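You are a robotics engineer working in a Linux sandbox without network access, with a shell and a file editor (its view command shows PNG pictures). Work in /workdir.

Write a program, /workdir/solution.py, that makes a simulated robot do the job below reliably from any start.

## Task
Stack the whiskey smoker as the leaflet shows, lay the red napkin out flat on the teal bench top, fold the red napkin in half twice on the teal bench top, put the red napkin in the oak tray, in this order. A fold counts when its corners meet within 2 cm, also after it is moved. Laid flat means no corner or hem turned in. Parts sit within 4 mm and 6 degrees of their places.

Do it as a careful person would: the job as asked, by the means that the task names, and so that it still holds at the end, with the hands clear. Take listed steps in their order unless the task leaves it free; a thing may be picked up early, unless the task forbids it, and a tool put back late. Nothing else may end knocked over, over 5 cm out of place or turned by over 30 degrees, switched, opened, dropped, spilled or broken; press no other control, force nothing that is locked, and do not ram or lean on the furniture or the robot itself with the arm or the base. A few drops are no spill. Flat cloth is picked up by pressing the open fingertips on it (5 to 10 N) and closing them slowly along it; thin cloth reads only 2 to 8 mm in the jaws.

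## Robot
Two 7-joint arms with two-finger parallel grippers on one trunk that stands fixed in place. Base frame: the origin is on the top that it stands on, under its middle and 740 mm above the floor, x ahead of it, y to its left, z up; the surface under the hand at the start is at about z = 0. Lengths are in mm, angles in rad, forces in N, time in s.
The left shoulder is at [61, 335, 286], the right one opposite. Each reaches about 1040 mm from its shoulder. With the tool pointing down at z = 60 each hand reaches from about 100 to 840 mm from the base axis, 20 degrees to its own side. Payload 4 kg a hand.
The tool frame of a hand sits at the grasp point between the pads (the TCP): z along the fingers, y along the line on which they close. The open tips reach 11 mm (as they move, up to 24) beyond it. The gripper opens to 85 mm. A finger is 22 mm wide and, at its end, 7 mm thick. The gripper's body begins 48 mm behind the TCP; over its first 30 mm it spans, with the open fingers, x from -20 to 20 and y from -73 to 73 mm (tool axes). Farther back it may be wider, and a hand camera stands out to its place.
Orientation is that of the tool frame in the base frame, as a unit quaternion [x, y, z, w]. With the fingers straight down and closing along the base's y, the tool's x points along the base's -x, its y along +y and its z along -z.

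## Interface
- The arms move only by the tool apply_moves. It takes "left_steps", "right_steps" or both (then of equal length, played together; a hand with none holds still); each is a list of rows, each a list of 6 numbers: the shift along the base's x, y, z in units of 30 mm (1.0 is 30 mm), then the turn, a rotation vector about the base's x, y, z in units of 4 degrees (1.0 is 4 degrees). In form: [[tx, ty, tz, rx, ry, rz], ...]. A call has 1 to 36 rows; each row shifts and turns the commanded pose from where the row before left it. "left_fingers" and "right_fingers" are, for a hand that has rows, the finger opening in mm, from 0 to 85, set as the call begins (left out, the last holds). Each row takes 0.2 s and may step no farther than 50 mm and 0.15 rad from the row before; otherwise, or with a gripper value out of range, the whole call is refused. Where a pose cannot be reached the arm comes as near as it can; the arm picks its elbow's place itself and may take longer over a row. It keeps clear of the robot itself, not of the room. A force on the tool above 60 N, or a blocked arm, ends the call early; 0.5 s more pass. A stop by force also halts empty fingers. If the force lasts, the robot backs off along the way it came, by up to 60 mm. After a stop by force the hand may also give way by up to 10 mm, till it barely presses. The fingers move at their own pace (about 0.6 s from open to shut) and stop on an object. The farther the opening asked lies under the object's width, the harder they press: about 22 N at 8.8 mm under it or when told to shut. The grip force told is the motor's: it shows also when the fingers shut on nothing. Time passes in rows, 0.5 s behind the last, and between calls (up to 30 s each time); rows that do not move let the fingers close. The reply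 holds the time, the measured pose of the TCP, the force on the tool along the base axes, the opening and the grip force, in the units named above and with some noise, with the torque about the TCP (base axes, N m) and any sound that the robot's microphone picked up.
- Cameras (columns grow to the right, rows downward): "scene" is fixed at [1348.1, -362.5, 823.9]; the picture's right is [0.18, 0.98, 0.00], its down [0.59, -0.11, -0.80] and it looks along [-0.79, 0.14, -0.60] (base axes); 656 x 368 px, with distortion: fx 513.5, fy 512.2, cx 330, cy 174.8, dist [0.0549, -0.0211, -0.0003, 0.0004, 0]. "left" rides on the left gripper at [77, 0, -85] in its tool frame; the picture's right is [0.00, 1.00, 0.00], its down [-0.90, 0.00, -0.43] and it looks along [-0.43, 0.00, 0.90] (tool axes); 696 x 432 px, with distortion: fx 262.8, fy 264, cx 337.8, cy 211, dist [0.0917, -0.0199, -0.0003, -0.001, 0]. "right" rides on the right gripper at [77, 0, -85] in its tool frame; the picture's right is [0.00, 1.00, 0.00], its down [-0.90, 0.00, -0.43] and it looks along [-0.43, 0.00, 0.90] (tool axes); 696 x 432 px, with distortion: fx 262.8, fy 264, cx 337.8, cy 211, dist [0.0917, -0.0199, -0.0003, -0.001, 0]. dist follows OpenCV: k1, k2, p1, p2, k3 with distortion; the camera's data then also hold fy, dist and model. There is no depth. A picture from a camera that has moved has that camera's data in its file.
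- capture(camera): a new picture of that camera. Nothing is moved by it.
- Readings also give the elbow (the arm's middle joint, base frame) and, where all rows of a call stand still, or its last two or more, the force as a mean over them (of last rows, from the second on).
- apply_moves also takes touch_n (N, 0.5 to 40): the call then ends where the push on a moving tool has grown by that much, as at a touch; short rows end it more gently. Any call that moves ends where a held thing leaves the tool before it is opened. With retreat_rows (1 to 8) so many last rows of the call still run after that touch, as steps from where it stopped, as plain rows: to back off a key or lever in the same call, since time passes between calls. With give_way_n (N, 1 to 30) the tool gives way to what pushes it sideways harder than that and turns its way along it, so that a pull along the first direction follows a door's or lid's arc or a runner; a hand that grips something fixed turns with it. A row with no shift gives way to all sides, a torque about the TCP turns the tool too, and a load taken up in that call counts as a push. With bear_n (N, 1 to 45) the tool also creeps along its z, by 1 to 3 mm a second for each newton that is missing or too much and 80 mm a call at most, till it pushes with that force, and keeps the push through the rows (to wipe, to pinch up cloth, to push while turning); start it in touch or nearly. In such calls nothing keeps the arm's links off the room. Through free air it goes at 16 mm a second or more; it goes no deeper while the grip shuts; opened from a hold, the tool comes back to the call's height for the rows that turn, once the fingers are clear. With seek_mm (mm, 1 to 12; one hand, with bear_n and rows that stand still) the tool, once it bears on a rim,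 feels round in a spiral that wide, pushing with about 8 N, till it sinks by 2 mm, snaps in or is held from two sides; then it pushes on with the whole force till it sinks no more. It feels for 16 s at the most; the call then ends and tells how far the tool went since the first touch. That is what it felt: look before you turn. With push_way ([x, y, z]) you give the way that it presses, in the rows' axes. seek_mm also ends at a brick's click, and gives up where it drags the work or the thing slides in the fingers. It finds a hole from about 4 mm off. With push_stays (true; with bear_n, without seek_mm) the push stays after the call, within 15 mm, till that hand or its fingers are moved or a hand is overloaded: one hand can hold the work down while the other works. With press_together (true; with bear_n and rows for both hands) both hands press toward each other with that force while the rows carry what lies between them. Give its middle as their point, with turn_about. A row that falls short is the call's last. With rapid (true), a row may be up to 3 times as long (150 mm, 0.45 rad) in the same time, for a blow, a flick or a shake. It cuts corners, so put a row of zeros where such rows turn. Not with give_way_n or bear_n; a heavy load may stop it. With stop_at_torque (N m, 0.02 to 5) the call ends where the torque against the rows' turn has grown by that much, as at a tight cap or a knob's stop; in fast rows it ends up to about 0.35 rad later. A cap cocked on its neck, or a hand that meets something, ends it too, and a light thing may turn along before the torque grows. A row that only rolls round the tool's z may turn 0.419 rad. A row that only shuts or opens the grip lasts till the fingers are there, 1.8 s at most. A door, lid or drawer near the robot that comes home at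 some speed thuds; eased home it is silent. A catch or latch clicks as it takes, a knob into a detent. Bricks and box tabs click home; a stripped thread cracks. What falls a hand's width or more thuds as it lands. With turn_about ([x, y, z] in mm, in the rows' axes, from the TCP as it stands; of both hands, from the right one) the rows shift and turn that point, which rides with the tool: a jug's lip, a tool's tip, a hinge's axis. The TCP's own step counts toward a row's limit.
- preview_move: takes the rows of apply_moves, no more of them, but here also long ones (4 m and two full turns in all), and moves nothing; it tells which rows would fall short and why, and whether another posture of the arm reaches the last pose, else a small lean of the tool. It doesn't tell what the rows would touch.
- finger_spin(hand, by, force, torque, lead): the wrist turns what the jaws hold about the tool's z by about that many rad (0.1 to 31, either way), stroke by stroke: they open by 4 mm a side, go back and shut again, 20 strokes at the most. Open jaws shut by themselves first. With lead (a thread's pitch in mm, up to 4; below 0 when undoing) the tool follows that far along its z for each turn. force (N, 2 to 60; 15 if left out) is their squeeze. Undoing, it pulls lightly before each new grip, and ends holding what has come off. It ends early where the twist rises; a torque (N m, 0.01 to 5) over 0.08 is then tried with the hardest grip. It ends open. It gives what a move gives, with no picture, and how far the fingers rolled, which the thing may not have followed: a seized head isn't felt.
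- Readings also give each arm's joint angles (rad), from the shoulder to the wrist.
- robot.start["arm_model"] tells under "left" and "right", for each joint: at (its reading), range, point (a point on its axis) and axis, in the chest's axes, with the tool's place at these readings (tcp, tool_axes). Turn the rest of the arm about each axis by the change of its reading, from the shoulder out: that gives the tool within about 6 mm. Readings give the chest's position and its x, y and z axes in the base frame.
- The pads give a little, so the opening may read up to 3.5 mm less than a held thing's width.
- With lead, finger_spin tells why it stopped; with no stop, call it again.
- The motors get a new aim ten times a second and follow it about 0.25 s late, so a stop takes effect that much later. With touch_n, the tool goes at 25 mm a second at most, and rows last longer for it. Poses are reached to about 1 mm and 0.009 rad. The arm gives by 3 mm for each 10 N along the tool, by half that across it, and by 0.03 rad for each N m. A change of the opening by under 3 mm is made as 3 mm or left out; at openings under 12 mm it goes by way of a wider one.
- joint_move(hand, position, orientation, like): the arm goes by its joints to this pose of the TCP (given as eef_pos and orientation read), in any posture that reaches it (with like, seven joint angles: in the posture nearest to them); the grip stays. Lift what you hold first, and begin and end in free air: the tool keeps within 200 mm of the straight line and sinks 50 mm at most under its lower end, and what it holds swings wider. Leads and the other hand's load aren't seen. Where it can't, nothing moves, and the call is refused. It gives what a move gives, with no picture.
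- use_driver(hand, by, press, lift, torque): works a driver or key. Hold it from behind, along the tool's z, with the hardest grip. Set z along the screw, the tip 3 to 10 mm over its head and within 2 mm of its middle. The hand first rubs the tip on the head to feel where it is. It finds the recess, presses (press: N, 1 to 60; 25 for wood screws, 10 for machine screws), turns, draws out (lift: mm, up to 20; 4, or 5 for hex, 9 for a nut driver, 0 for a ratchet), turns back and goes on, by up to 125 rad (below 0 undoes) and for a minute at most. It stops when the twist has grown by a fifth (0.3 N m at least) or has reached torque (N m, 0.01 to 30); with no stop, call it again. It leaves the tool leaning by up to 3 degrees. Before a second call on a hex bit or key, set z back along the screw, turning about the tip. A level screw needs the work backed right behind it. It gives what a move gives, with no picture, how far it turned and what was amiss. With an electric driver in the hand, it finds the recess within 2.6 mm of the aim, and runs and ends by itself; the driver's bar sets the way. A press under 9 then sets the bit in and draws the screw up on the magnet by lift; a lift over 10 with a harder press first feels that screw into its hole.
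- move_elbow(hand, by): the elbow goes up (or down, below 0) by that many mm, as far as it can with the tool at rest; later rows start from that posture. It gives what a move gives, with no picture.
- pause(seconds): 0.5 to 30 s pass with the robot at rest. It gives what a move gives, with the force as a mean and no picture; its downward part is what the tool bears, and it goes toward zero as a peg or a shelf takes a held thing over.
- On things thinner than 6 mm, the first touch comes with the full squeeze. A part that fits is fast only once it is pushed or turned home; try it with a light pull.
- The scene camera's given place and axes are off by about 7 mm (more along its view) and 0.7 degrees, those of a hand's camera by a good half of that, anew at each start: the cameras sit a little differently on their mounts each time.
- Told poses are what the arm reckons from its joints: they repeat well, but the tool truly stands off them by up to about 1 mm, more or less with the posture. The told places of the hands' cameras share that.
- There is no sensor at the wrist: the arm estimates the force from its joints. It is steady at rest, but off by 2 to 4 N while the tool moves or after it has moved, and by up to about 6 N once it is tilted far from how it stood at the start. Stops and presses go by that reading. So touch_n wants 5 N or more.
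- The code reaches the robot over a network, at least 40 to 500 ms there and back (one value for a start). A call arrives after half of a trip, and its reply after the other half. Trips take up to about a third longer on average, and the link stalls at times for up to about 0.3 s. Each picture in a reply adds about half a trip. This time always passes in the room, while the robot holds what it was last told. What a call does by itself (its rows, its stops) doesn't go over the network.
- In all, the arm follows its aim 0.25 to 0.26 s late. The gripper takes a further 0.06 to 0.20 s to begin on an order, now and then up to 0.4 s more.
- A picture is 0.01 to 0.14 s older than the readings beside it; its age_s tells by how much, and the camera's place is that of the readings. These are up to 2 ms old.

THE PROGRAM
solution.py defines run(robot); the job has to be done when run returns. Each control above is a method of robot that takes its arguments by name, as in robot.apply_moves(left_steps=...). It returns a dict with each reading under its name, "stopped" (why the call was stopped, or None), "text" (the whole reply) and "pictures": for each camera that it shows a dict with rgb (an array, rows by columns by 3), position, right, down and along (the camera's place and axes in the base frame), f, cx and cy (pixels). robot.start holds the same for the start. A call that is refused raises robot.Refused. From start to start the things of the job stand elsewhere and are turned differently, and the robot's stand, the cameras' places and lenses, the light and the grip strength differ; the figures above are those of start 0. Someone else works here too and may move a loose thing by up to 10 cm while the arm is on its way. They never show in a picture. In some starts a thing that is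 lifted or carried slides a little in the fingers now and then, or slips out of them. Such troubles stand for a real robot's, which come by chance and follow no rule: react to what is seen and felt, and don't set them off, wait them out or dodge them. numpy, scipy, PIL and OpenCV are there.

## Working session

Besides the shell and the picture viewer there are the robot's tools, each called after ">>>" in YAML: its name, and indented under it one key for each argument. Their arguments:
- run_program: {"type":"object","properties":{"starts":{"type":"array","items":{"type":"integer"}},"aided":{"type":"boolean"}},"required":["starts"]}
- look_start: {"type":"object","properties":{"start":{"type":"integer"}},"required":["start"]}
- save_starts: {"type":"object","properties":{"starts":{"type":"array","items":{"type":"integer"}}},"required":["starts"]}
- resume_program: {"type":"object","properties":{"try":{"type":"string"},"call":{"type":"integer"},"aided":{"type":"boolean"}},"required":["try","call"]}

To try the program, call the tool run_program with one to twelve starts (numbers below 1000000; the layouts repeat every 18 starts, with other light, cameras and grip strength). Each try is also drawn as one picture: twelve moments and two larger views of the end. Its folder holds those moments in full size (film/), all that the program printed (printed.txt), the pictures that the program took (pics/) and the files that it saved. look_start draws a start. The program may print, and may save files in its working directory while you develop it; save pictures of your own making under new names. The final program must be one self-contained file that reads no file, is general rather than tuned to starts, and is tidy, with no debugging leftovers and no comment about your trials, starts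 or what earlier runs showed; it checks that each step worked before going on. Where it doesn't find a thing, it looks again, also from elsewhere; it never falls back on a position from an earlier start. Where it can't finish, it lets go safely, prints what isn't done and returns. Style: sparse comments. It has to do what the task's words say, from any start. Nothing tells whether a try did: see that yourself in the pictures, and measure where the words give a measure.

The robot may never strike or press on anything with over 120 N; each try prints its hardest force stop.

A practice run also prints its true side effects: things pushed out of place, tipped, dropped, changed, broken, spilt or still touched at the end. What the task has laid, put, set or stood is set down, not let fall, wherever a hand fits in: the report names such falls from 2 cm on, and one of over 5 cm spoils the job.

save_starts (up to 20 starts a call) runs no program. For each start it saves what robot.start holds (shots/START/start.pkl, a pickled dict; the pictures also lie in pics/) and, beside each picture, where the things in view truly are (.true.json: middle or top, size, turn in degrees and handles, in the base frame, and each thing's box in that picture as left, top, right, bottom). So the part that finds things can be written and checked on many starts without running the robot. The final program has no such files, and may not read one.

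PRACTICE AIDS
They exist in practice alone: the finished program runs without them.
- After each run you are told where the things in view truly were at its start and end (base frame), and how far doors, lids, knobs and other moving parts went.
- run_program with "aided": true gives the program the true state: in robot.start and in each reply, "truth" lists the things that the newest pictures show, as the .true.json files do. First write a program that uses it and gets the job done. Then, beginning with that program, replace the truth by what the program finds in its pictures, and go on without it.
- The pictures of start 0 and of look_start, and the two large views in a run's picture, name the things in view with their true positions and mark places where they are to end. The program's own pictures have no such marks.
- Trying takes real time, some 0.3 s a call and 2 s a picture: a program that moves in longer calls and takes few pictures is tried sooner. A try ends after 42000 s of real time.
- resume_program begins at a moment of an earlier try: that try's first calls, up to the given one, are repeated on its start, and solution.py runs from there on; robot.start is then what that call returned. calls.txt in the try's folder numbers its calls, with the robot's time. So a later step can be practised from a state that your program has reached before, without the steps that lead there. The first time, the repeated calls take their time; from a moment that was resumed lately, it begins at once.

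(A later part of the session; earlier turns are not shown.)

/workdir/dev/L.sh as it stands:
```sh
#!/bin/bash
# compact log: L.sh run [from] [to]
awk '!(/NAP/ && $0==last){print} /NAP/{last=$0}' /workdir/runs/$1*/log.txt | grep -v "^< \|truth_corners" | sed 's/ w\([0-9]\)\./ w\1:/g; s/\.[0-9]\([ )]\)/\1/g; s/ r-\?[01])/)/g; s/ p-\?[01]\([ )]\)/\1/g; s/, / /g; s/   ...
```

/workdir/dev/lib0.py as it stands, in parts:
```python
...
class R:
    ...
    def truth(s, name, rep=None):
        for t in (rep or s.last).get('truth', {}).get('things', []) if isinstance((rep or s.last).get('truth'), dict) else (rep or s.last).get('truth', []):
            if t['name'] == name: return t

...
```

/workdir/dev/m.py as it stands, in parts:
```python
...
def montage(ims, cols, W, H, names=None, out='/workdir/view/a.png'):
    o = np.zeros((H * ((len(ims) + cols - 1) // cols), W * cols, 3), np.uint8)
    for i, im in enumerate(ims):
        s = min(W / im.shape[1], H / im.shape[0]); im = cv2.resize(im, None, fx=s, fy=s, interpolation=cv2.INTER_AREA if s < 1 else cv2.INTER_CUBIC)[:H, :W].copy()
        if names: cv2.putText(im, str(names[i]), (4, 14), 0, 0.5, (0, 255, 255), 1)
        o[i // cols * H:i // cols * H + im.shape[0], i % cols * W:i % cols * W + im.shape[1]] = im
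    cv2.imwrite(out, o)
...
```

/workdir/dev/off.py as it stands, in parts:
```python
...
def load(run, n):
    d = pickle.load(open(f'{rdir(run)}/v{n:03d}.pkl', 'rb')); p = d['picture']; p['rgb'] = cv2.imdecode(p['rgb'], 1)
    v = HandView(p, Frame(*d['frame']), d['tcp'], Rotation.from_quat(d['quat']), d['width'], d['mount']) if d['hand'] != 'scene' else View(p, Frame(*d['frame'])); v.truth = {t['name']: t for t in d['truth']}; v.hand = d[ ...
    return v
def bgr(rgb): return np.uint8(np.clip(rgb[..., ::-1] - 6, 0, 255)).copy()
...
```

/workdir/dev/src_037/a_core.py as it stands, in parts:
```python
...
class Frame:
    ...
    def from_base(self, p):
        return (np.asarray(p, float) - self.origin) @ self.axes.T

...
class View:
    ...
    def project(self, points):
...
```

>>> run_program:
  starts: [0,1,2,3,4,5,6,7,8,9,10,11]
  aided: true

```text
start 0: the program ran to its end; ended at 340 s after 205 calls; force stops 0; side effects: sm napkin is still touched; picture: runs/040_start0/film.png
truly, at the start (base frame, mm): slate coaster middle [655.0, -147.0, 9.0], turned 132.0 degrees; tasting glass middle [657.0, -324.0, 33.0], turned 142.0 degrees; smoker chimney middle [587.0, -459.0, 18.0], turned 145.0 degrees; chip basket middle [500.0, -401.0, 12.0], turned 111.0 degrees; smoker lid middle [518.0, -288.0, 16.0], turned 101.0 degrees; red napkin middle [398.0, -69.0, 21.0], its own corners [[453.0, -134.0, 1.0], [340.0, -124.0, 1.0], [337.0, 47.0, 1.0], [497.0, -27.0, 1.0]], 31% lying open; teal bench top top [318.0, -177.0, 0.0], turned 135.0 degrees; tray top [173.0, 152.0, 6.0], turned 135.0 degrees; leaflet middle [433.0, -564.0, 133.0], turned 133.0 degrees
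truly, at the end (base frame, mm): slate coaster middle [720.0, -216.0, 9.0], turned 133.0 degrees; tasting glass middle [719.0, -215.0, 44.0], turned 166.0 degrees; smoker chimney middle [720.0, -215.0, 87.0], turned 168.0 degrees; smoker lid middle [720.0, -216.0, 121.0], turned 106.0 degrees; red napkin middle [530.0, 34.0, 1.0], its own corners [[468.0, 201.0, -2.0], [462.0, 201.0, -10.0], [688.0, -35.0, -20.0], [696.0, -25.0, 3.0]], 46% lying open; teal bench top top [318.0, -177.0, 0.0], turned 135.0 degrees; oak tray middle [173.0, 152.0, 13.0], turned 135.0 degrees
variant 0
y._core._exceptions._UFuncNoLoopError: ufunc 'multiply' did not contain a loop with signature matching types (dtype('<U5'), dtype('float64')) -> None

start 1: the program ran to its end; ended at 253 s after 126 calls; force stops 0; side effects: sm napkin is still touched; picture: runs/040_start1/film.png
truly, at the start (base frame, mm): slate coaster middle [656.0, -227.0, 9.0], turned 155.0 degrees; tasting glass middle [729.0, -394.0, 33.0], turned 121.0 degrees; smoker chimney middle [650.0, -440.0, 18.0], turned 133.0 degrees; chip basket middle [570.0, -326.0, 12.0], turned 152.0 degrees; smoker lid middle [516.0, -246.0, 16.0], turned 134.0 degrees; red napkin middle [398.0, -69.0, 21.0], its own corners [[453.0, -134.0, 1.0], [340.0, -124.0, 1.0], [337.0, 47.0, 1.0], [497.0, -27.0, 1.0]], 31% lying open; teal bench top top [318.0, -177.0, 0.0], turned 135.0 degrees; tray top [173.0, 152.0, 6.0], turned 135.0 degrees; leaflet middle [406.0, -484.0, 133.0], turned 150.0 degrees; oak tray middle [173.0, 152.0, 13.0], turned 135.0 degrees
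truly, at the end (base frame, mm): slate coaster middle [683.0, -255.0, 9.0], turned 154.0 degrees; tasting glass middle [683.0, -254.0, 44.0], turned 135.0 degrees; smoker chimney middle [683.0, -254.0, 87.0], turned 150.0 degrees; smoker lid middle [683.0, -254.0, 121.0], turned 131.0 degrees; red napkin middle [500.0, -38.0, 241.0], its own corners [[384.0, 68.0, 368.0], [410.0, 54.0, 51.0], [617.0, -138.0, 158.0], [545.0, -93.0, 373.0]], 14% lying open; teal bench top top [318.0, -177.0, 0.0], turned 135.0 degrees; oak tray middle [173.0, 152.0, 13.0], turned 135.0 degrees
variant 1
ped)
<run_path>.Blocked: an arm was stopped on its way: stopped in row 1 (left hand): the arm was blocked; the commanded pose is now the measured one

start 2: the program ran to its end; ended at 425 s after 218 calls; force stops 0; side effects: sm napkin is still touched; picture: runs/040_start2/film.png
truly, at the start (base frame, mm): slate coaster middle [586.0, -248.0, 9.0], turned 144.0 degrees; tasting glass middle [740.0, -219.0, 33.0], turned 102.0 degrees; smoker chimney middle [705.0, -340.0, 18.0], turned 163.0 degrees; chip basket middle [564.0, -416.0, 12.0], turned 151.0 degrees; smoker lid middle [467.0, -295.0, 16.0], turned 140.0 degrees; red napkin middle [398.0, -69.0, 21.0], its own corners [[453.0, -134.0, 1.0], [340.0, -124.0, 1.0], [337.0, 47.0, 1.0], [497.0, -27.0, 1.0]], 31% lying open; teal bench top top [318.0, -177.0, 0.0], turned 135.0 degrees; tray top [173.0, 152.0, 6.0], turned 135.0 degrees; leaflet middle [442.0, -504.0, 133.0], turned 134.0 degrees
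truly, at the end (base frame, mm): slate coaster middle [599.0, -332.0, 9.0], turned 142.0 degrees; tasting glass middle [599.0, -331.0, 44.0], turned 101.0 degrees; smoker chimney middle [599.0, -331.0, 87.0], turned 164.0 degrees; smoker lid middle [599.0, -332.0, 121.0], turned 119.0 degrees; red napkin middle [531.0, 38.0, -2.0], its own corners [[695.0, -40.0, -24.0], [453.0, 185.0, -30.0], [454.0, 190.0, -29.0], [687.0, -28.0, -22.0]], 42% lying open; teal bench top top [318.0, -177.0, 0.0], turned 135.0 degrees; oak tray middle [173.0, 152.0, 13.0], turned 135.0 degrees; leaflet middle [442.0, -504.0, 133.0], turned 134.0 degrees
variant 2
y._core._exceptions._UFuncNoLoopError: ufunc 'multiply' did not contain a loop with signature matching types (dtype('<U5'), dtype('float64')) -> None

start 3: the program ran to its end; ended at 207 s after 127 calls; force stops 0; side effects: sm napkin is still touched; picture: runs/040_start3/film.png
truly, at the start (base frame, mm): slate coaster middle [594.0, -215.0, 9.0], turned 125.0 degrees; tasting glass middle [728.0, -304.0, 33.0], turned 160.0 degrees; smoker chimney middle [594.0, -460.0, 18.0], turned 141.0 degrees; chip basket middle [562.0, -324.0, 12.0], turned 134.0 degrees; smoker lid middle [469.0, -297.0, 16.0], turned 124.0 degrees; red napkin middle [398.0, -69.0, 21.0], its own corners [[453.0, -134.0, 1.0], [340.0, -124.0, 1.0], [337.0, 47.0, 1.0], [497.0, -27.0, 1.0]], 31% lying open; teal bench top top [318.0, -177.0, 0.0], turned 135.0 degrees; tray top [173.0, 152.0, 6.0], turned 135.0 degrees; leaflet middle [454.0, -549.0, 133.0], turned 138.0 degrees
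truly, at the end (base frame, mm): slate coaster middle [668.0, -268.0, 9.0], turned 123.0 degrees; tasting glass middle [668.0, -268.0, 44.0], turned 167.0 degrees; smoker chimney middle [669.0, -268.0, 87.0], turned 161.0 degrees; smoker lid middle [669.0, -268.0, 121.0], turned 121.0 degrees; red napkin middle [492.0, -39.0, 242.0], its own corners [[381.0, 76.0, 358.0], [380.0, 37.0, 55.0], [612.0, -108.0, 147.0], [543.0, -92.0, 370.0]], 16% lying open; teal bench top top [318.0, -177.0, 0.0], turned 135.0 degrees; oak tray middle [173.0, 152.0, 13.0], turned 135.0 degrees
variant 3
ped)
<run_path>.Blocked: an arm was stopped on its way: stopped in row 1 (left hand): the arm was blocked; the commanded pose is now the measured one

start 4: the program ran to its end; ended at 425 s after 267 calls; force stops 0; side effects: none; picture: runs/040_start4/film.png
truly, at the start (base frame, mm): slate coaster middle [608.0, -103.0, 9.0], turned 152.0 degrees; tasting glass middle [677.0, -320.0, 33.0], turned 103.0 degrees; smoker chimney middle [632.0, -406.0, 18.0], turned 133.0 degrees; chip basket middle [544.0, -330.0, 12.0], turned 156.0 degrees; smoker lid middle [520.0, -261.0, 16.0], turned 128.0 degrees; red napkin middle [398.0, -69.0, 21.0], its own corners [[453.0, -134.0, 1.0], [340.0, -124.0, 1.0], [337.0, 47.0, 1.0], [497.0, -27.0, 1.0]], 31% lying open; teal bench top top [318.0, -177.0, 0.0], turned 135.0 degrees; tray top [173.0, 152.0, 6.0], turned 135.0 degrees; leaflet middle [463.0, -500.0, 133.0], turned 138.0 degrees
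truly, at the end (base frame, mm): slate coaster middle [716.0, -216.0, 9.0], turned 149.0 degrees; tasting glass middle [716.0, -215.0, 44.0], turned 120.0 degrees; smoker chimney middle [716.0, -215.0, 87.0], turned 151.0 degrees; smoker lid middle [716.0, -216.0, 121.0], turned 129.0 degrees; red napkin middle [416.0, -85.0, 1.0], its own corners [[406.0, -317.0, 8.0], [196.0, -82.0, 9.0], [421.0, 146.0, 1.0], [645.0, -88.0, 3.0]], 99% lying open; teal bench top top [318.0, -177.0, 0.0], turned 135.0 degrees; tray top [173.0, 152.0, 6.0], turned 135.0 degrees; leaflet middle [463.0, -500.0, 133.0], turned 138.0 degrees; oak tray middle [173.0, 152.0, 13.0], turned 135.0 degrees
variant 4
state['time'] > 400: raise Failed('dev time limit')
                                 ^^^^^^^^^^^^^^^^^^^^^^^^^^^^^^
<run_path>.Failed: dev time limit

start 5: the program ran to its end; ended at 300 s after 207 calls; force stops 0; side effects: sm napkin is still touched; picture: runs/040_start5/film.png
truly, at the start (base frame, mm): slate coaster middle [605.0, -286.0, 9.0], turned 135.0 degrees; tasting glass middle [713.0, -185.0, 33.0], turned 155.0 degrees; smoker chimney middle [722.0, -340.0, 18.0], turned 115.0 degrees; chip basket middle [506.0, -394.0, 12.0], turned 141.0 degrees; smoker lid middle [399.0, -268.0, 16.0], turned 101.0 degrees; red napkin middle [398.0, -69.0, 21.0], its own corners [[453.0, -134.0, 1.0], [340.0, -124.0, 1.0], [337.0, 47.0, 1.0], [497.0, -27.0, 1.0]], 31% lying open; teal bench top top [318.0, -177.0, 0.0], turned 135.0 degrees; tray top [173.0, 152.0, 6.0], turned 135.0 degrees; leaflet middle [446.0, -565.0, 133.0], turned 136.0 degrees; oak tray middle [173.0, 152.0, 13.0], turned 135.0 degrees
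truly, at the end (base frame, mm): slate coaster middle [599.0, -329.0, 9.0], turned 136.0 degrees; tasting glass middle [600.0, -328.0, 44.0], turned 148.0 degrees; smoker chimney middle [601.0, -328.0, 87.0], turned 106.0 degrees; smoker lid middle [601.0, -328.0, 121.0], turned 90.0 degrees; red napkin middle [461.0, -10.0, 249.0], its own corners [[411.0, 40.0, 368.0], [396.0, 36.0, 63.0], [472.0, -33.0, 189.0], [465.0, -81.0, 318.0]], 15% lying open; teal bench top top [318.0, -177.0, 0.0], turned 135.0 degrees; tray top [173.0, 152.0, 6.0], turned 135.0 degrees
variant 5
 an arm was stopped on its way: stopped in row 1 (left hand): the arm was blocked (hand on the other arm); the commanded pose is now the measured one

start 6: the program ran to its end; ended at 409 s after 218 calls; force stops 0; side effects: none; picture: runs/040_start6/film.png
truly, at the start (base frame, mm): slate coaster middle [628.0, -165.0, 9.0], turned 156.0 degrees; tasting glass middle [683.0, -300.0, 33.0], turned 114.0 degrees; smoker chimney middle [544.0, -460.0, 18.0], turned 120.0 degrees; chip basket middle [558.0, -264.0, 12.0], turned 144.0 degrees; smoker lid middle [464.0, -252.0, 16.0], turned 141.0 degrees; red napkin middle [398.0, -69.0, 21.0], its own corners [[453.0, -134.0, 1.0], [340.0, -124.0, 1.0], [337.0, 47.0, 1.0], [497.0, -27.0, 1.0]], 31% lying open; teal bench top top [318.0, -177.0, 0.0], turned 135.0 degrees; tray top [173.0, 152.0, 6.0], turned 135.0 degrees; leaflet middle [375.0, -519.0, 133.0], turned 133.0 degrees; oak tray middle [173.0, 152.0, 13.0], turned 135.0 degrees
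truly, at the end (base frame, mm): slate coaster middle [699.0, -233.0, 9.0], turned 156.0 degrees; tasting glass middle [699.0, -232.0, 44.0], turned 127.0 degrees; smoker chimney middle [700.0, -233.0, 87.0], turned 144.0 degrees; smoker lid middle [701.0, -233.0, 121.0], turned 144.0 degrees; red napkin middle [405.0, -73.0, 1.0], its own corners [[402.0, -299.0, 4.0], [188.0, -95.0, 1.0], [398.0, 160.0, 1.0], [633.0, -69.0, 1.0]], 97% lying open; teal bench top top [318.0, -177.0, 0.0], turned 135.0 degrees; tray top [173.0, 152.0, 6.0], turned 135.0 degrees; leaflet middle [375.0, -519.0, 133.0], turned 133.0 degrees; oak tray middle [173.0, 152.0, 13.0], turned 135.0 degrees
variant 6
state['time'] > 400: raise Failed('dev time limit')
                                 ^^^^^^^^^^^^^^^^^^^^^^^^^^^^^^
<run_path>.Failed: dev time limit

start 7: the program ran to its end; ended at 409 s after 239 calls; force stops 0; side effects: none; picture: runs/040_start7/film.png
truly, at the start (base frame, mm): slate coaster middle [639.0, -242.0, 9.0], turned 113.0 degrees; tasting glass middle [731.0, -381.0, 33.0], turned 100.0 degrees; smoker chimney middle [627.0, -449.0, 18.0], turned 112.0 degrees; chip basket middle [468.0, -405.0, 12.0], turned 164.0 degrees; smoker lid middle [520.0, -307.0, 16.0], turned 143.0 degrees; red napkin middle [398.0, -69.0, 21.0], its own corners [[453.0, -134.0, 1.0], [340.0, -124.0, 1.0], [337.0, 47.0, 1.0], [497.0, -27.0, 1.0]], 31% lying open; teal bench top top [318.0, -177.0, 0.0], turned 135.0 degrees; tray top [173.0, 152.0, 6.0], turned 135.0 degrees; leaflet middle [423.0, -569.0, 133.0], turned 132.0 degrees
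truly, at the end (base frame, mm): slate coaster middle [667.0, -268.0, 9.0], turned 113.0 degrees; tasting glass middle [666.0, -267.0, 44.0], turned 114.0 degrees; smoker chimney middle [667.0, -267.0, 87.0], turned 130.0 degrees; smoker lid middle [667.0, -266.0, 121.0], turned 176.0 degrees; red napkin middle [416.0, -73.0, 1.0], its own corners [[417.0, -299.0, 12.0], [183.0, -75.0, 10.0], [416.0, 156.0, 1.0], [643.0, -72.0, 1.0]], 98% lying open; teal bench top top [318.0, -177.0, 0.0], turned 135.0 degrees; tray top [173.0, 152.0, 6.0], turned 135.0 degrees; oak tray middle [173.0, 152.0, 13.0], turned 135.0 degrees; leaflet middle [423.0, -569.0, 133.0], turned 132.0 degrees
variant 7
state['time'] > 400: raise Failed('dev time limit')
                                 ^^^^^^^^^^^^^^^^^^^^^^^^^^^^^^
<run_path>.Failed: dev time limit

start 8: the program ran to its end; ended at 410 s after 232 calls; force stops 0; side effects: none; picture: runs/040_start8/film.png
truly, at the start (base frame, mm): slate coaster middle [615.0, -169.0, 9.0], turned 105.0 degrees; tasting glass middle [660.0, -326.0, 33.0], turned 145.0 degrees; smoker chimney middle [619.0, -434.0, 18.0], turned 102.0 degrees; chip basket middle [572.0, -353.0, 12.0], turned 145.0 degrees; smoker lid middle [507.0, -329.0, 16.0], turned 115.0 degrees; red napkin middle [398.0, -69.0, 21.0], its own corners [[453.0, -134.0, 1.0], [340.0, -124.0, 1.0], [337.0, 47.0, 1.0], [497.0, -27.0, 1.0]], 31% lying open; teal bench top top [318.0, -177.0, 0.0], turned 135.0 degrees; tray top [173.0, 152.0, 6.0], turned 135.0 degrees; leaflet middle [452.0, -515.0, 133.0], turned 131.0 degrees
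truly, at the end (base frame, mm): slate coaster middle [691.0, -244.0, 9.0], turned 101.0 degrees; tasting glass middle [690.0, -244.0, 44.0], turned 156.0 degrees; smoker chimney middle [691.0, -244.0, 87.0], turned 121.0 degrees; smoker lid middle [690.0, -244.0, 121.0], turned 122.0 degrees; red napkin middle [236.0, 110.0, 18.0], its own corners [[300.0, 242.0, 20.0], [404.0, 70.0, 7.0], [339.0, 122.0, 13.0], [48.0, 120.0, 22.0]], 46% lying open; teal bench top top [318.0, -177.0, 0.0], turned 135.0 degrees; tray top [173.0, 152.0, 6.0], turned 135.0 degrees; oak tray middle [173.0, 152.0, 13.0], turned 135.0 degrees; leaflet middle [452.0, -515.0, 133.0], turned 131.0 degrees
variant 8

start 9: the program ran to its end; ended at 345 s after 198 calls; force stops 0; side effects: none; picture: runs/040_start9/film.png
truly, at the start (base frame, mm): slate coaster middle [608.0, -182.0, 9.0], turned 149.0 degrees; tasting glass middle [710.0, -270.0, 33.0], turned 125.0 degrees; smoker chimney middle [676.0, -435.0, 18.0], turned 150.0 degrees; chip basket middle [588.0, -384.0, 12.0], turned 102.0 degrees; smoker lid middle [518.0, -325.0, 16.0], turned 137.0 degrees; red napkin middle [398.0, -69.0, 21.0], its own corners [[453.0, -134.0, 1.0], [340.0, -124.0, 1.0], [337.0, 47.0, 1.0], [497.0, -27.0, 1.0]], 31% lying open; teal bench top top [318.0, -177.0, 0.0], turned 135.0 degrees; tray top [173.0, 152.0, 6.0], turned 135.0 degrees; leaflet middle [444.0, -537.0, 133.0], turned 119.0 degrees
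truly, at the end (base frame, mm): slate coaster middle [683.0, -256.0, 9.0], turned 150.0 degrees; tasting glass middle [682.0, -256.0, 44.0], turned 135.0 degrees; smoker chimney middle [682.0, -255.0, 87.0], turned 167.0 degrees; smoker lid middle [682.0, -255.0, 121.0], turned 143.0 degrees; red napkin middle [521.0, 42.0, -2.0], its own corners [[673.0, -37.0, -33.0], [445.0, 199.0, -13.0], [446.0, 207.0, -8.0], [671.0, -28.0, -29.0]], 46% lying open; teal bench top top [318.0, -177.0, 0.0], turned 135.0 degrees; tray top [173.0, 152.0, 6.0], turned 135.0 degrees; oak tray middle [173.0, 152.0, 13.0], turned 135.0 degrees
variant 9

start 10: the program ran to its end; ended at 342 s after 213 calls; force stops 0; side effects: none; picture: runs/040_start10/film.png
truly, at the start (base frame, mm): slate coaster middle [613.0, -176.0, 9.0], turned 108.0 degrees; tasting glass middle [786.0, -241.0, 33.0], turned 147.0 degrees; smoker chimney middle [659.0, -411.0, 18.0], turned 167.0 degrees; chip basket middle [532.0, -369.0, 12.0], turned 110.0 degrees; smoker lid middle [495.0, -277.0, 16.0], turned 148.0 degrees; red napkin middle [398.0, -69.0, 21.0], its own corners [[453.0, -134.0, 1.0], [340.0, -124.0, 1.0], [337.0, 47.0, 1.0], [497.0, -27.0, 1.0]], 31% lying open; teal bench top top [318.0, -177.0, 0.0], turned 135.0 degrees; tray top [173.0, 152.0, 6.0], turned 135.0 degrees; leaflet middle [440.0, -507.0, 133.0], turned 127.0 degrees
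truly, at the end (base frame, mm): slate coaster middle [685.0, -249.0, 9.0], turned 104.0 degrees; tasting glass middle [684.0, -248.0, 44.0], turned 159.0 degrees; smoker chimney middle [685.0, -248.0, 87.0], turned -178.0 degrees; smoker lid middle [684.0, -249.0, 121.0], turned 145.0 degrees; red napkin middle [448.0, 91.0, 9.0], its own corners [[350.0, -32.0, 1.0], [412.0, 208.0, 14.0], [385.0, 239.0, 1.0], [571.0, 32.0, 1.0]], 38% lying open; teal bench top top [318.0, -177.0, 0.0], turned 135.0 degrees; tray top [173.0, 152.0, 6.0], turned 135.0 degrees; oak tray middle [173.0, 152.0, 13.0], turned 135.0 degrees
variant 10

start 11: the program ran to its end; ended at 470 s after 281 calls; force stops 0; side effects: none; picture: runs/040_start11/film.png
truly, at the start (base frame, mm): slate coaster middle [629.0, -223.0, 9.0], turned 116.0 degrees; tasting glass middle [745.0, -310.0, 33.0], turned 147.0 degrees; smoker chimney middle [664.0, -400.0, 18.0], turned 123.0 degrees; chip basket middle [547.0, -320.0, 12.0], turned 129.0 degrees; smoker lid middle [460.0, -311.0, 16.0], turned 138.0 degrees; red napkin middle [398.0, -69.0, 21.0], its own corners [[453.0, -134.0, 1.0], [340.0, -124.0, 1.0], [337.0, 47.0, 1.0], [497.0, -27.0, 1.0]], 31% lying open; teal bench top top [318.0, -177.0, 0.0], turned 135.0 degrees; leaflet middle [439.0, -551.0, 133.0], turned 140.0 degrees
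truly, at the end (base frame, mm): slate coaster middle [674.0, -260.0, 9.0], turned 118.0 degrees; tasting glass middle [674.0, -259.0, 44.0], turned 157.0 degrees; smoker chimney middle [674.0, -259.0, 87.0], turned 137.0 degrees; smoker lid middle [674.0, -259.0, 121.0], turned 142.0 degrees; red napkin middle [150.0, 156.0, 11.0], its own corners [[28.0, 171.0, 14.0], [48.0, 160.0, 13.0], [51.0, 156.0, 12.0], [51.0, 120.0, 16.0]], 28% lying open; teal bench top top [318.0, -177.0, 0.0], turned 135.0 degrees; tray top [173.0, 152.0, 6.0], turned 135.0 degrees; oak tray middle [173.0, 152.0, 13.0], turned 135.0 degrees; leaflet middle [439.0, -551.0, 133.0], turned 140.0 degrees
variant 11
```

```bash
cd /workdir; for i in 0 1 2 3 4 5 6 7 8 9 10 11; do echo "== $i"; awk '/^ #/{t=$2} /cloth v/{if(ov){printf "%s:%s ", $2, $4; ov=0}} /^> overview/{ov=1} /^> (smooth|trail|recover)/{printf "%s ", $2} /left the tool/{printf "!slip%s ", $1} /blocked/{printf "!blk%s ", $1} /^(FLAT|FOLD1|FOLD2|first failed|second|carry)/{printf "[%s %s] ", $0, t}' runs/040_start$i/log.txt; echo; grep -h "^RES\|^side\|^edge" runs/040_start$i/log.txt | sed 's/, / /g' | cut -c1-170; done
```

```text
== 0
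!slip#41 v032:0.31 v035:0.96 v038:0.70 v041:0.99 smooth smooth v042:1.00 [FLAT call 188 t316] 
side [151.8 -184.8] [149.6 149.0] -> [153.0 -188.8] [150.7 148.9]
side [-180.5 -176.3] [-177.1 153.4] -> [-180.8 -177.1] [-179.6 156.0]
RES flat [[148 148 6] [146 -182 8] [-171 -170 15] [-174 146 13]] top 15.0 v 45
RES pinched [[138.5 -18.2] [-168.0 -8.5]] [[150 130 6] [145 -164 7] [-183 -156 5] [-176 136 13]] top 17.0 v 46
RES hung [[148 -9 35] [148 -23 34] [-175 -21 38] [-177 8 42]] top 198.0 v 47
RES laid [[145 217 -2] [149 212 -10] [-178 204 -20] [-177 216 3]] top 27.0 v 49
== 1
v025:0.31 v028:0.98 !blk#126 !blk<run_path>.Blocked: 
== 2
v025:0.32 v028:0.99 smooth v029:0.99 v033:0.94 v036:0.99 smooth v037:1.00 v040:1.00 smooth v041:1.00 [FLAT call 202 t397] 
side [147.4 -174.7] [126.3 162.2] -> [145.0 -174.8] [127.3 162.0]
side [-185.4 -188.5] [-207.6 131.5] -> [-186.6 -187.7] [-205.7 140.6]
RES flat [[-165 -186 15] [138 -171 9] [125 158 1] [-199 136 1]] top 15.0 v 44
RES pinched [[123.7 -5.1] [-184.6 -21.8]] [[-187 -172 12] [140 -151 9] [132 141 1] [-194 128 1]] top 18.0 v 45
RES hung [[-187 -39 34] [130 -22 32] [132 -12 31] [-179 -20 36]] top 196.0 v 46
RES laid [[-184 205 -24] [147 191 -30] [149 196 -29] [-170 207 -21]] top 25.0 v 48
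== 3
v025:0.32 v028:0.88 !blk#127 !blk<run_path>.Blocked: 
== 4
v025:0.32 v028:0.99 smooth v029:0.99 v033:1.00 v037:1.01 smooth v038:1.01 v041:1.01 smooth v042:1.01 [FLAT call 202 t324] [first failed t339] v047:1.00 smooth v048:1.00 [FLAT call 225 t361] [first failed t379] v053:0.93 
side [146.7 -176.1] [160.7 159.8] -> [142.6 -179.3] [159.5 158.8]
side [-175.5 -169.2] [-175.8 164.3] -> [-176.8 -173.0] [-177.5 166.6]
RES flat [[-175 -172 3] [140 -172 10] [156 155 1] [-170 156 5]] top 10.0 v 45
RES pinched [[139.8 -7.9] [-165.3 -1.2]] [[-184 -165 3] [142 -169 10] [156 150 1] [-167 156 5]] top 10.0 v 46
side [149.3 -174.2] [161.6 154.4] -> [144.2 -176.0] [159.6 154.0]
side [-182.9 -161.5] [-173.3 165.4] -> [-185.0 -165.9] [-174.6 168.3]
RES flat [[-184 -165 4] [142 -169 10] [156 150 1] [-168 158 4]] top 10.0 v 51
RES pinched [[138.3 -9.8] [-167.4 2.3]] [[-181 -150 4] [145 -152 10] [161 136 1] [-168 145 5]] top 13.0 v 52
== 5
!slip#55 !slip#66 v031:0.32 v034:0.98 v036:0.98 !slip#153 v039:0.31 v043:0.33 !blk#207 !blk<run_path>.Blocked: 
== 6
v027:0.31 v030:0.88 !slip#144 v033:0.64 v037:0.89 v040:0.90 
== 7
v025:0.32 v028:0.99 smooth v029:1.00 [FLAT call 121 t197] [first failed t213] v034:0.95 v037:0.99 smooth v038:0.99 [FLAT call 168 t275] [first failed t294] v043:0.97 v046:0.99 smooth v047:1.00 !slip#218 v050:0.99 smooth 
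side [149.0 -216.4] [144.2 113.7] -> [155.8 -219.6] [147.6 116.9]
side [-185.3 -217.8] [-183.3 119.0] -> [-184.7 -217.8] [-181.7 120.8]
RES flat [[-181 123 1] [147 117 1] [149 -214 10] [-172 -207 21]] top 21.0 v 32
RES pinched [[139.1 -49.2] [-171.6 -46.3]] [[-186 106 1] [149 102 1] [149 -200 9] [-175 -190 21]] top 21.0 v 33
side [144.1 -172.4] [144.7 156.9] -> [148.2 -171.2] [147.9 161.2]
side [-186.7 -169.6] [-188.2 155.5] -> [-183.7 -172.2] [-187.9 158.1]
RES flat [[-177 -172 1] [142 -167 10] [147 159 1] [-186 156 1]] top 10.0 v 41
RES pinched [[135.9 -3.0] [-173.8 -4.5]] [[-190 -157 1] [135 -167 10] [142 157 1] [-191 143 1]] top 16.0 v 42
== 8
v025:0.32 v028:0.94 v031:1.00 smooth v032:1.00 [FLAT call 144 t263] v040:0.40 [FOLD1 call 169 t305] [second True t356] v053:0.29 [FOLD2 call 208 t366] [carry True t409] 
side [150.2 -168.5] [145.9 160.3] -> [153.1 -170.6] [148.4 163.1]
side [-179.3 -175.4] [-186.2 157.5] -> [-177.6 -178.3] [-185.5 162.2]
RES flat [[-172 -174 2] [147 -165 10] [150 162 1] [-178 156 1]] top 10.0 v 35
RES pinched [[138.5 -2.3] [-169.0 -6.0]] [[-180 -152 1] [147 -147 10] [153 144 1] [-178 138 1]] top 18.0 v 36
RES hung [[-178 -11 29] [141 -19 34] [149 -9 28] [-168 -10 32]] top 195.0 v 37
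RES laid [[-180 207 -19] [146 199 -20] [152 210 -21] [-172 207 -21]] top 27.0 v 39
side [-178.9 58.4] [150.0 57.7] -> [-177.3 57.9] [150.9 57.8]
edge 190.8
RES strip [[-178 197 -29] [147 191 -29] [152 201 -31] [-170 198 -29]] top 5.0 v 43
RES low [[-178 197 -29] [147 191 -29] [152 201 -31] [-170 198 -29]] top 5.0 v 44
RES scooped [[-177 197 -30] [147 191 -29] [151 201 -32] [-167 197 -29]] top 19.0 v 45
RES faces [[-177 197 -30] [144 191 -29] [146 199 -32] [-161 197 -31]] top 14.0 v 46
RES pinched2 [[-22.3 192.8] [-15.5 71.5]] [[-177 207 -17] [139 199 -22] [143 211 -20] [-163 207 -19]] top 17.0 v 47
RES hung2 [[-72 128 12] [21 122 17] [1 199 64] [-47 197 82]] top 218.0 v 48
RES laid2 [[-52 225 4] [34 203 14] [126 122 1] [96 167 1]] top 29.0 v 50
RES pushed 60 [[-46 239 -33] [37 228 -27] [141 180 1] [101 208 -18]] top 29.0 v 55
RES before [[-46 239 -33] [37 228 -27] [141 180 1] [101 208 -18]] top 29.0 v 56
edge 190.72
RES low [[-45 238 -33] [37 228 -27] [141 180 1] [100 207 -18]] top 29.0 v 58
RES scooped [[-43 238 -33] [36 228 -27] [141 180 1] [96 209 -5]] top 31.0 v 59
RES faces [[-44 238 -37] [35 228 -30] [140 184 1] [91 215 3]] top 30.0 v 60
RES laid3 [[292 124 20] [97 76 7] [180 67 14] [391 -138 20]] top 53.0 v 62
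RES stowed [[292 124 20] [97 76 7] [180 67 13] [384 -141 22]] top 49.0 v 63
== 9
v025:0.32 v028:0.97 v032:0.99 smooth smooth v033:1.00 [FLAT call 156 t280] !slip#176 v041:0.41 [FOLD1 call 181 t320] [second False t338] v048:0.41 [FOLD2 call 198 t344] 
side [134.8 -164.7] [144.8 169.2] -> [137.6 -162.4] [145.6 170.0]
side [-195.1 -157.4] [-189.5 173.0] -> [-196.0 -158.4] [-190.0 169.8]
RES flat [[-193 -157 9] [132 -159 9] [144 170 1] [-184 171 1]] top 9.0 v 36
RES pinched [[129.2 5.4] [-181.4 8.1]] [[-195 -141 7] [137 -141 9] [145 152 1] [-184 153 1]] top 18.0 v 37
RES hung [[-181 -16 31] [138 -8 37] [142 6 35] [-178 -4 36]] top 200.0 v 38
RES laid [[-182 201 -20] [150 200 -18] [152 212 -13] [-174 206 -18]] top 26.0 v 40
side [-172.6 58.1] [156.6 58.0] -> [-171.8 58.1] [156.4 58.4]
edge 190.95
RES strip [[-167 190 -33] [162 198 -13] [167 205 -7] [-160 196 -29]] top 20.0 v 44
RES low [[-167 190 -33] [162 198 -13] [167 205 -7] [-160 196 -29]] top 20.0 v 45
RES scooped [[-167 190 -33] [161 197 -13] [166 205 -8] [-158 196 -29]] top 20.0 v 46
RES faces [[-167 190 -33] [161 197 -13] [166 204 -8] [-159 195 -29]] top 20.0 v 47
== 10
v027:0.32 v030:0.99 smooth v031:0.99 v034:1.00 smooth v035:1.00 [FLAT call 150 t257] [first failed t275] v040:1.00 [FLAT call 167 t284] v048:0.36 [FOLD1 call 194 t320] [second False t334] v056:0.36 [FOLD2 call 213 t342] 
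side [149.0 -171.7] [151.5 163.5] -> [146.9 -168.9] [148.5 166.2]
side [-176.9 -169.2] [-180.4 162.1] -> [-177.4 -170.0] [-182.7 167.9]
RES flat [[-177 -169 1] [141 -165 10] [147 164 1] [-178 161 1]] top 10.0 v 38
RES pinched [[135.6 0.2] [-167.4 1.4]] [[-184 -162 1] [144 -163 10] [148 159 1] [-178 156 1]] top 10.0 v 39
side [150.9 -170.4] [152.2 158.4] -> [149.3 -167.1] [149.3 160.8]
side [-181.7 -165.8] [-179.4 160.0] -> [-182.8 -166.4] [-181.1 164.4]
RES flat [[-182 -165 1] [144 -163 10] [148 159 1] [-178 157 1]] top 10.0 v 43
RES pinched [[136.7 -1.9] [-169.7 0.4]] [[-185 -153 1] [146 -153 10] [154 145 1] [-173 153 1]] top 15.0 v 44
RES hung [[-82 -151 1] [191 -24 33] [168 -15 43] [-49 154 1]] top 190.0 v 45
RES laid [[66 -31 1] [189 186 16] [228 188 1] [-48 167 1]] top 37.0 v 47
side [-51.6 55.5] [66.6 -31.2] -> [-61.7 59.9] [65.8 -31.6]
edge 191.15
RES strip [[65 -30 1] [190 183 14] [232 184 1] [-48 167 1]] top 36.0 v 52
RES low [[65 -30 1] [190 183 14] [232 184 1] [-48 167 1]] top 36.0 v 53
RES scooped [[64 -34 1] [189 179 14] [231 183 1] [-47 168 1]] top 38.0 v 54
RES faces [[64 -34 1] [190 180 14] [231 183 1] [-47 168 1]] top 38.0 v 55
== 11
v025:0.32 v028:0.97 v032:0.97 v035:1.00 smooth v036:1.00 [FLAT call 172 t299] v044:0.51 [FOLD1 call 197 t336] [second True t420] v056:0.29 [FOLD2 call 257 t427] [carry True t469] 
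side [141.2 -189.9] [153.2 141.2] -> [144.6 -194.0] [153.0 147.7]
side [-187.3 -182.6] [-180.5 152.5] -> [-188.1 -184.4] [-182.2 150.9]
RES flat [[-179 151 7] [146 141 1] [138 -184 9] [-181 -175 8]] top 9.0 v 39
RES pinched [[136.2 -21.5] [-173.5 -14.9]] [[-183 129 7] [146 123 1] [142 -167 6] [-184 -156 8]] top 17.0 v 40
RES hung [[-183 -11 30] [140 -24 34] [142 -28 32] [-176 -31 33]] top 195.0 v 41
RES laid [[-181 150 9] [143 152 1] [149 149 1] [-180 145 6]] top 26.0 v 43
RES pushed 59 [[80 209 -2] [76 189 2] [78 180 7] [113 164 10]] top 29.0 v 57
RES before [[80 209 -2] [76 189 2] [78 180 7] [113 164 10]] top 29.0 v 58
edge 190.86
RES low [[80 209 -2] [76 189 2] [78 180 7] [113 164 10]] top 29.0 v 60
RES scooped [[80 205 15] [76 189 4] [79 180 8] [113 164 10]] top 29.0 v 61
RES faces [[78 204 18] [76 195 8] [79 185 3] [113 170 9]] top 29.0 v 62
RES laid3 [[397 -118 33] [399 -112 21] [403 -112 8] [383 -136 16]] top 33.0 v 64
RES stowed [[435 -116 14] [413 -110 13] [408 -111 12] [383 -136 16]] top 30.0 v 65
```

```bash
cd /workdir; for i in 1 3; do dev/L.sh 040_start$i/ | grep -v "^Trace\|^  File\|^    \|NAP" | tail -12 | cut -c1-210; done; ls runs/040_start8/scene*; cd dev; python3 - <<'P'
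from off import *
ims=[];names=[]
for r in ('040_start8','040_start11'):
    for f in sorted(glob.glob(f'/workdir/runs/{r}/scene*.png')):
        a=cv2.imread(f); ims.append(a[20:290,290:560]); names.append(r[9:]+' '+f[-7:-4])
montage(ims,5,330,330,names)
P
```

```text
runs/040_start8/scene038.png
runs/040_start8/scene049.png
runs/040_start8/scene052.png
runs/040_start8/scene061.png
runs/040_start8/scene064.pngawk: fatal: cannot open file `/workdir/runs/040_start1/*/log.txt' for reading: No such file or directory
awk: fatal: cannot open file `/workdir/runs/040_start3/*/log.txt' for reading: No such file or directory
```

View /workdir/view/a.png

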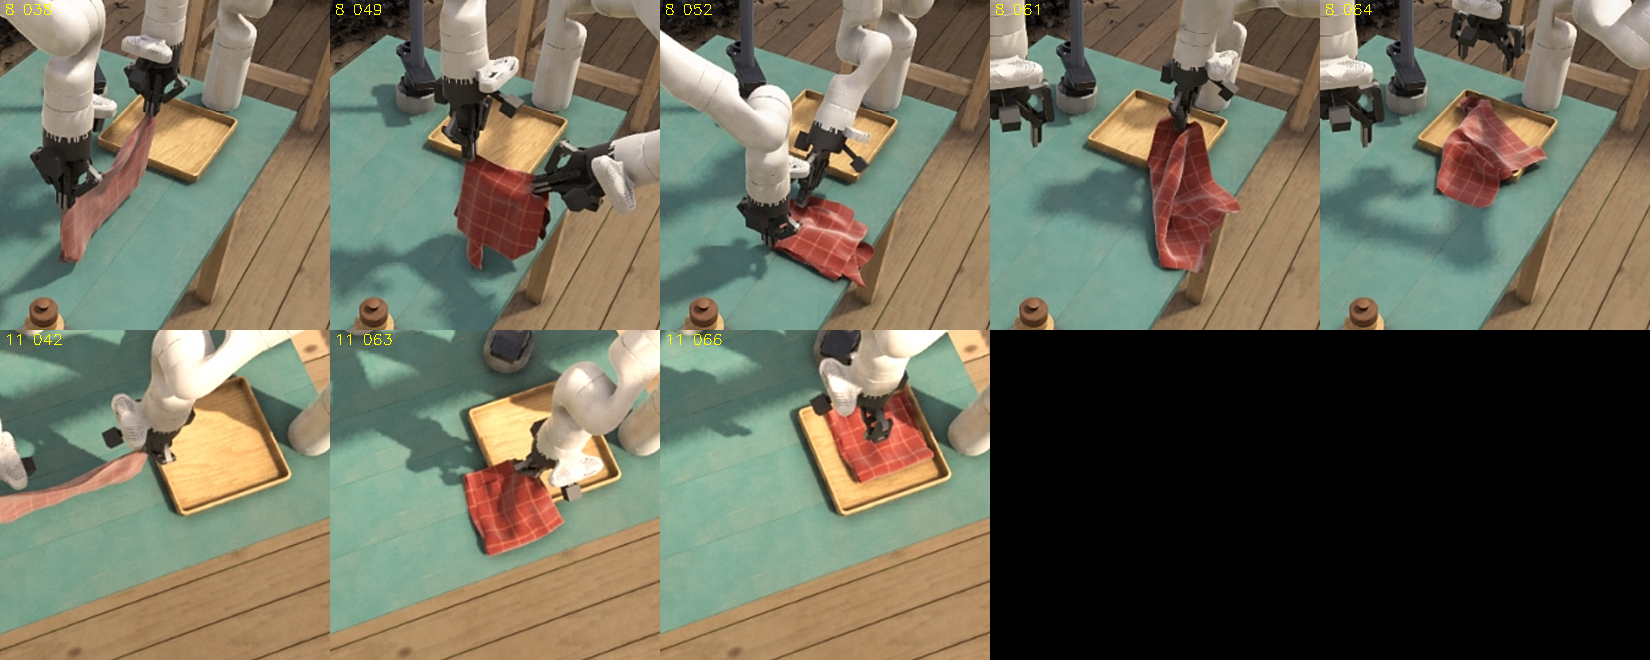

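```bash
cd /workdir; sed -i 's#/workdir/runs/$1\*/log.txt#$(ls -d /workdir/runs/$1 2>/dev/null || ls -d /workdir/runs/$1_* | head -1)/log.txt#' dev/L.sh; for i in 1 3; do dev/L.sh 040_start$i | grep -v "^Trace\|^  File\|^    \|NAP" | tail -14 | cut -c1-230; done; cd dev; python3 - <<'P'
from off import *
ims=[];names=[]
for r,ns in (('040_start8',(43,44,45,46)),('040_start11',(44,46,47,48,49,50,51,52,53,54,55,56,57,60,61,62))):
    for n in ns:
        v=load(r,n); a=bgr(v.rgb)
        t=v.truth.get('red napkin')
        if t:
            for p in v.project(v.frame.from_base(t['own_corners'])): cv2.circle(a,tuple(np.int32(p).tolist()),4,(255,0,0),2)
        ims.append(a[60:432,110:600]); names.append(r[9:]+' %d'%n)
montage(ims,4,420,318,names)
P
```

```text
 #118 t236 l(-137 107 25 h49) w1:6 g29 Fz3  
> pinch right 293.89
 r30  cloth v030 area 0.14 whole 0 (-136 -202 f5)
 #120 t239 r(-133 -195 26 h297) w45 g0 Fz-1  
 #121 t241 r(-133 -194 22 h298) w45 g1 Fz9 B 
 #122 t242 r(-123 -175 25 h298) w4:0 g2 Fz6  
 #123 t244 r(-123 -175 25 h298) w1:6 g29 Fz3  
> spread True
 #124 t251 l(132 62 393 h90) w1:6 g28 Fz0 r(-123 62 391 h92) w1:6 g29 Fz-2  
 #125 t252 l(118 61 391 h90 p4) w1:6 g29 Fz1 r(-139 59 390 h90) w1:6 g29 Fz0  
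 #126 t253 l(113 62 390 h90 p5) w1:6 g29 Fz-1 r(-135 61 390 h91) w1:6 g29 Fz-3  in row 1 (left hand): the arm was blocked; the commanded pose 
   J [[0.5 0.2 -0.2 1.4 0.0 1.5 0.1] [0.3 0.6 -0.4 0.7 0.2 1.8 -1.3]] was [0.5 0.2 -0.2 1.4 0.0 1.5 0.1]
<run_path>.Blocked: an arm was stopped on its way: stopped in row 1 (left hand): the arm was blocked; the commanded pose is now the measured one

 #119 t192 l(-142 104 27 h49) w1:5 g32 Fz1  
> pinch right 288.13
 r30  cloth v030 area 0.14 whole 0 (-136 -206 f5)
 #121 t194 r(-133 -199 25 h292) w45 g0 Fz0  
 #122 t195 r(-133 -199 22 h292) w45 g0 Fz2 B 
 #123 t197 r(-124 -178 25 h292) w3:5 g0 Fz0  
 #124 t198 r(-124 -178 26 h292) w1:5 g32 Fz0  
> spread True
 #125 t205 l(133 60 393 h90 p2) w1:5 g33 Fz0 r(-125 62 392 h92 p-2) w1:5 g33 Fz-1  
 #126 t205 l(122 60 391 h90 p4) w1:5 g32 Fz3 r(-139 60 390 h90) w1:5 g33 Fz-2  
 #127 t207 l(118 61 390 h90 p5) w1:5 g33 Fz-1 r(-134 61 390 h91) w1:5 g33 Fz0  in row 1 (left hand): the arm was blocked; the commanded pose 
   J [[0.5 0.2 -0.2 1.4 0.0 1.5 0.1] [0.3 0.6 -0.4 0.7 0.2 1.8 -1.3]] was [0.5 0.2 -0.2 1.4 0.0 1.5 0.1]
<run_path>.Blocked: an arm was stopped on its way: stopped in row 1 (left hand): the arm was blocked; the commanded pose is now the measured one
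```

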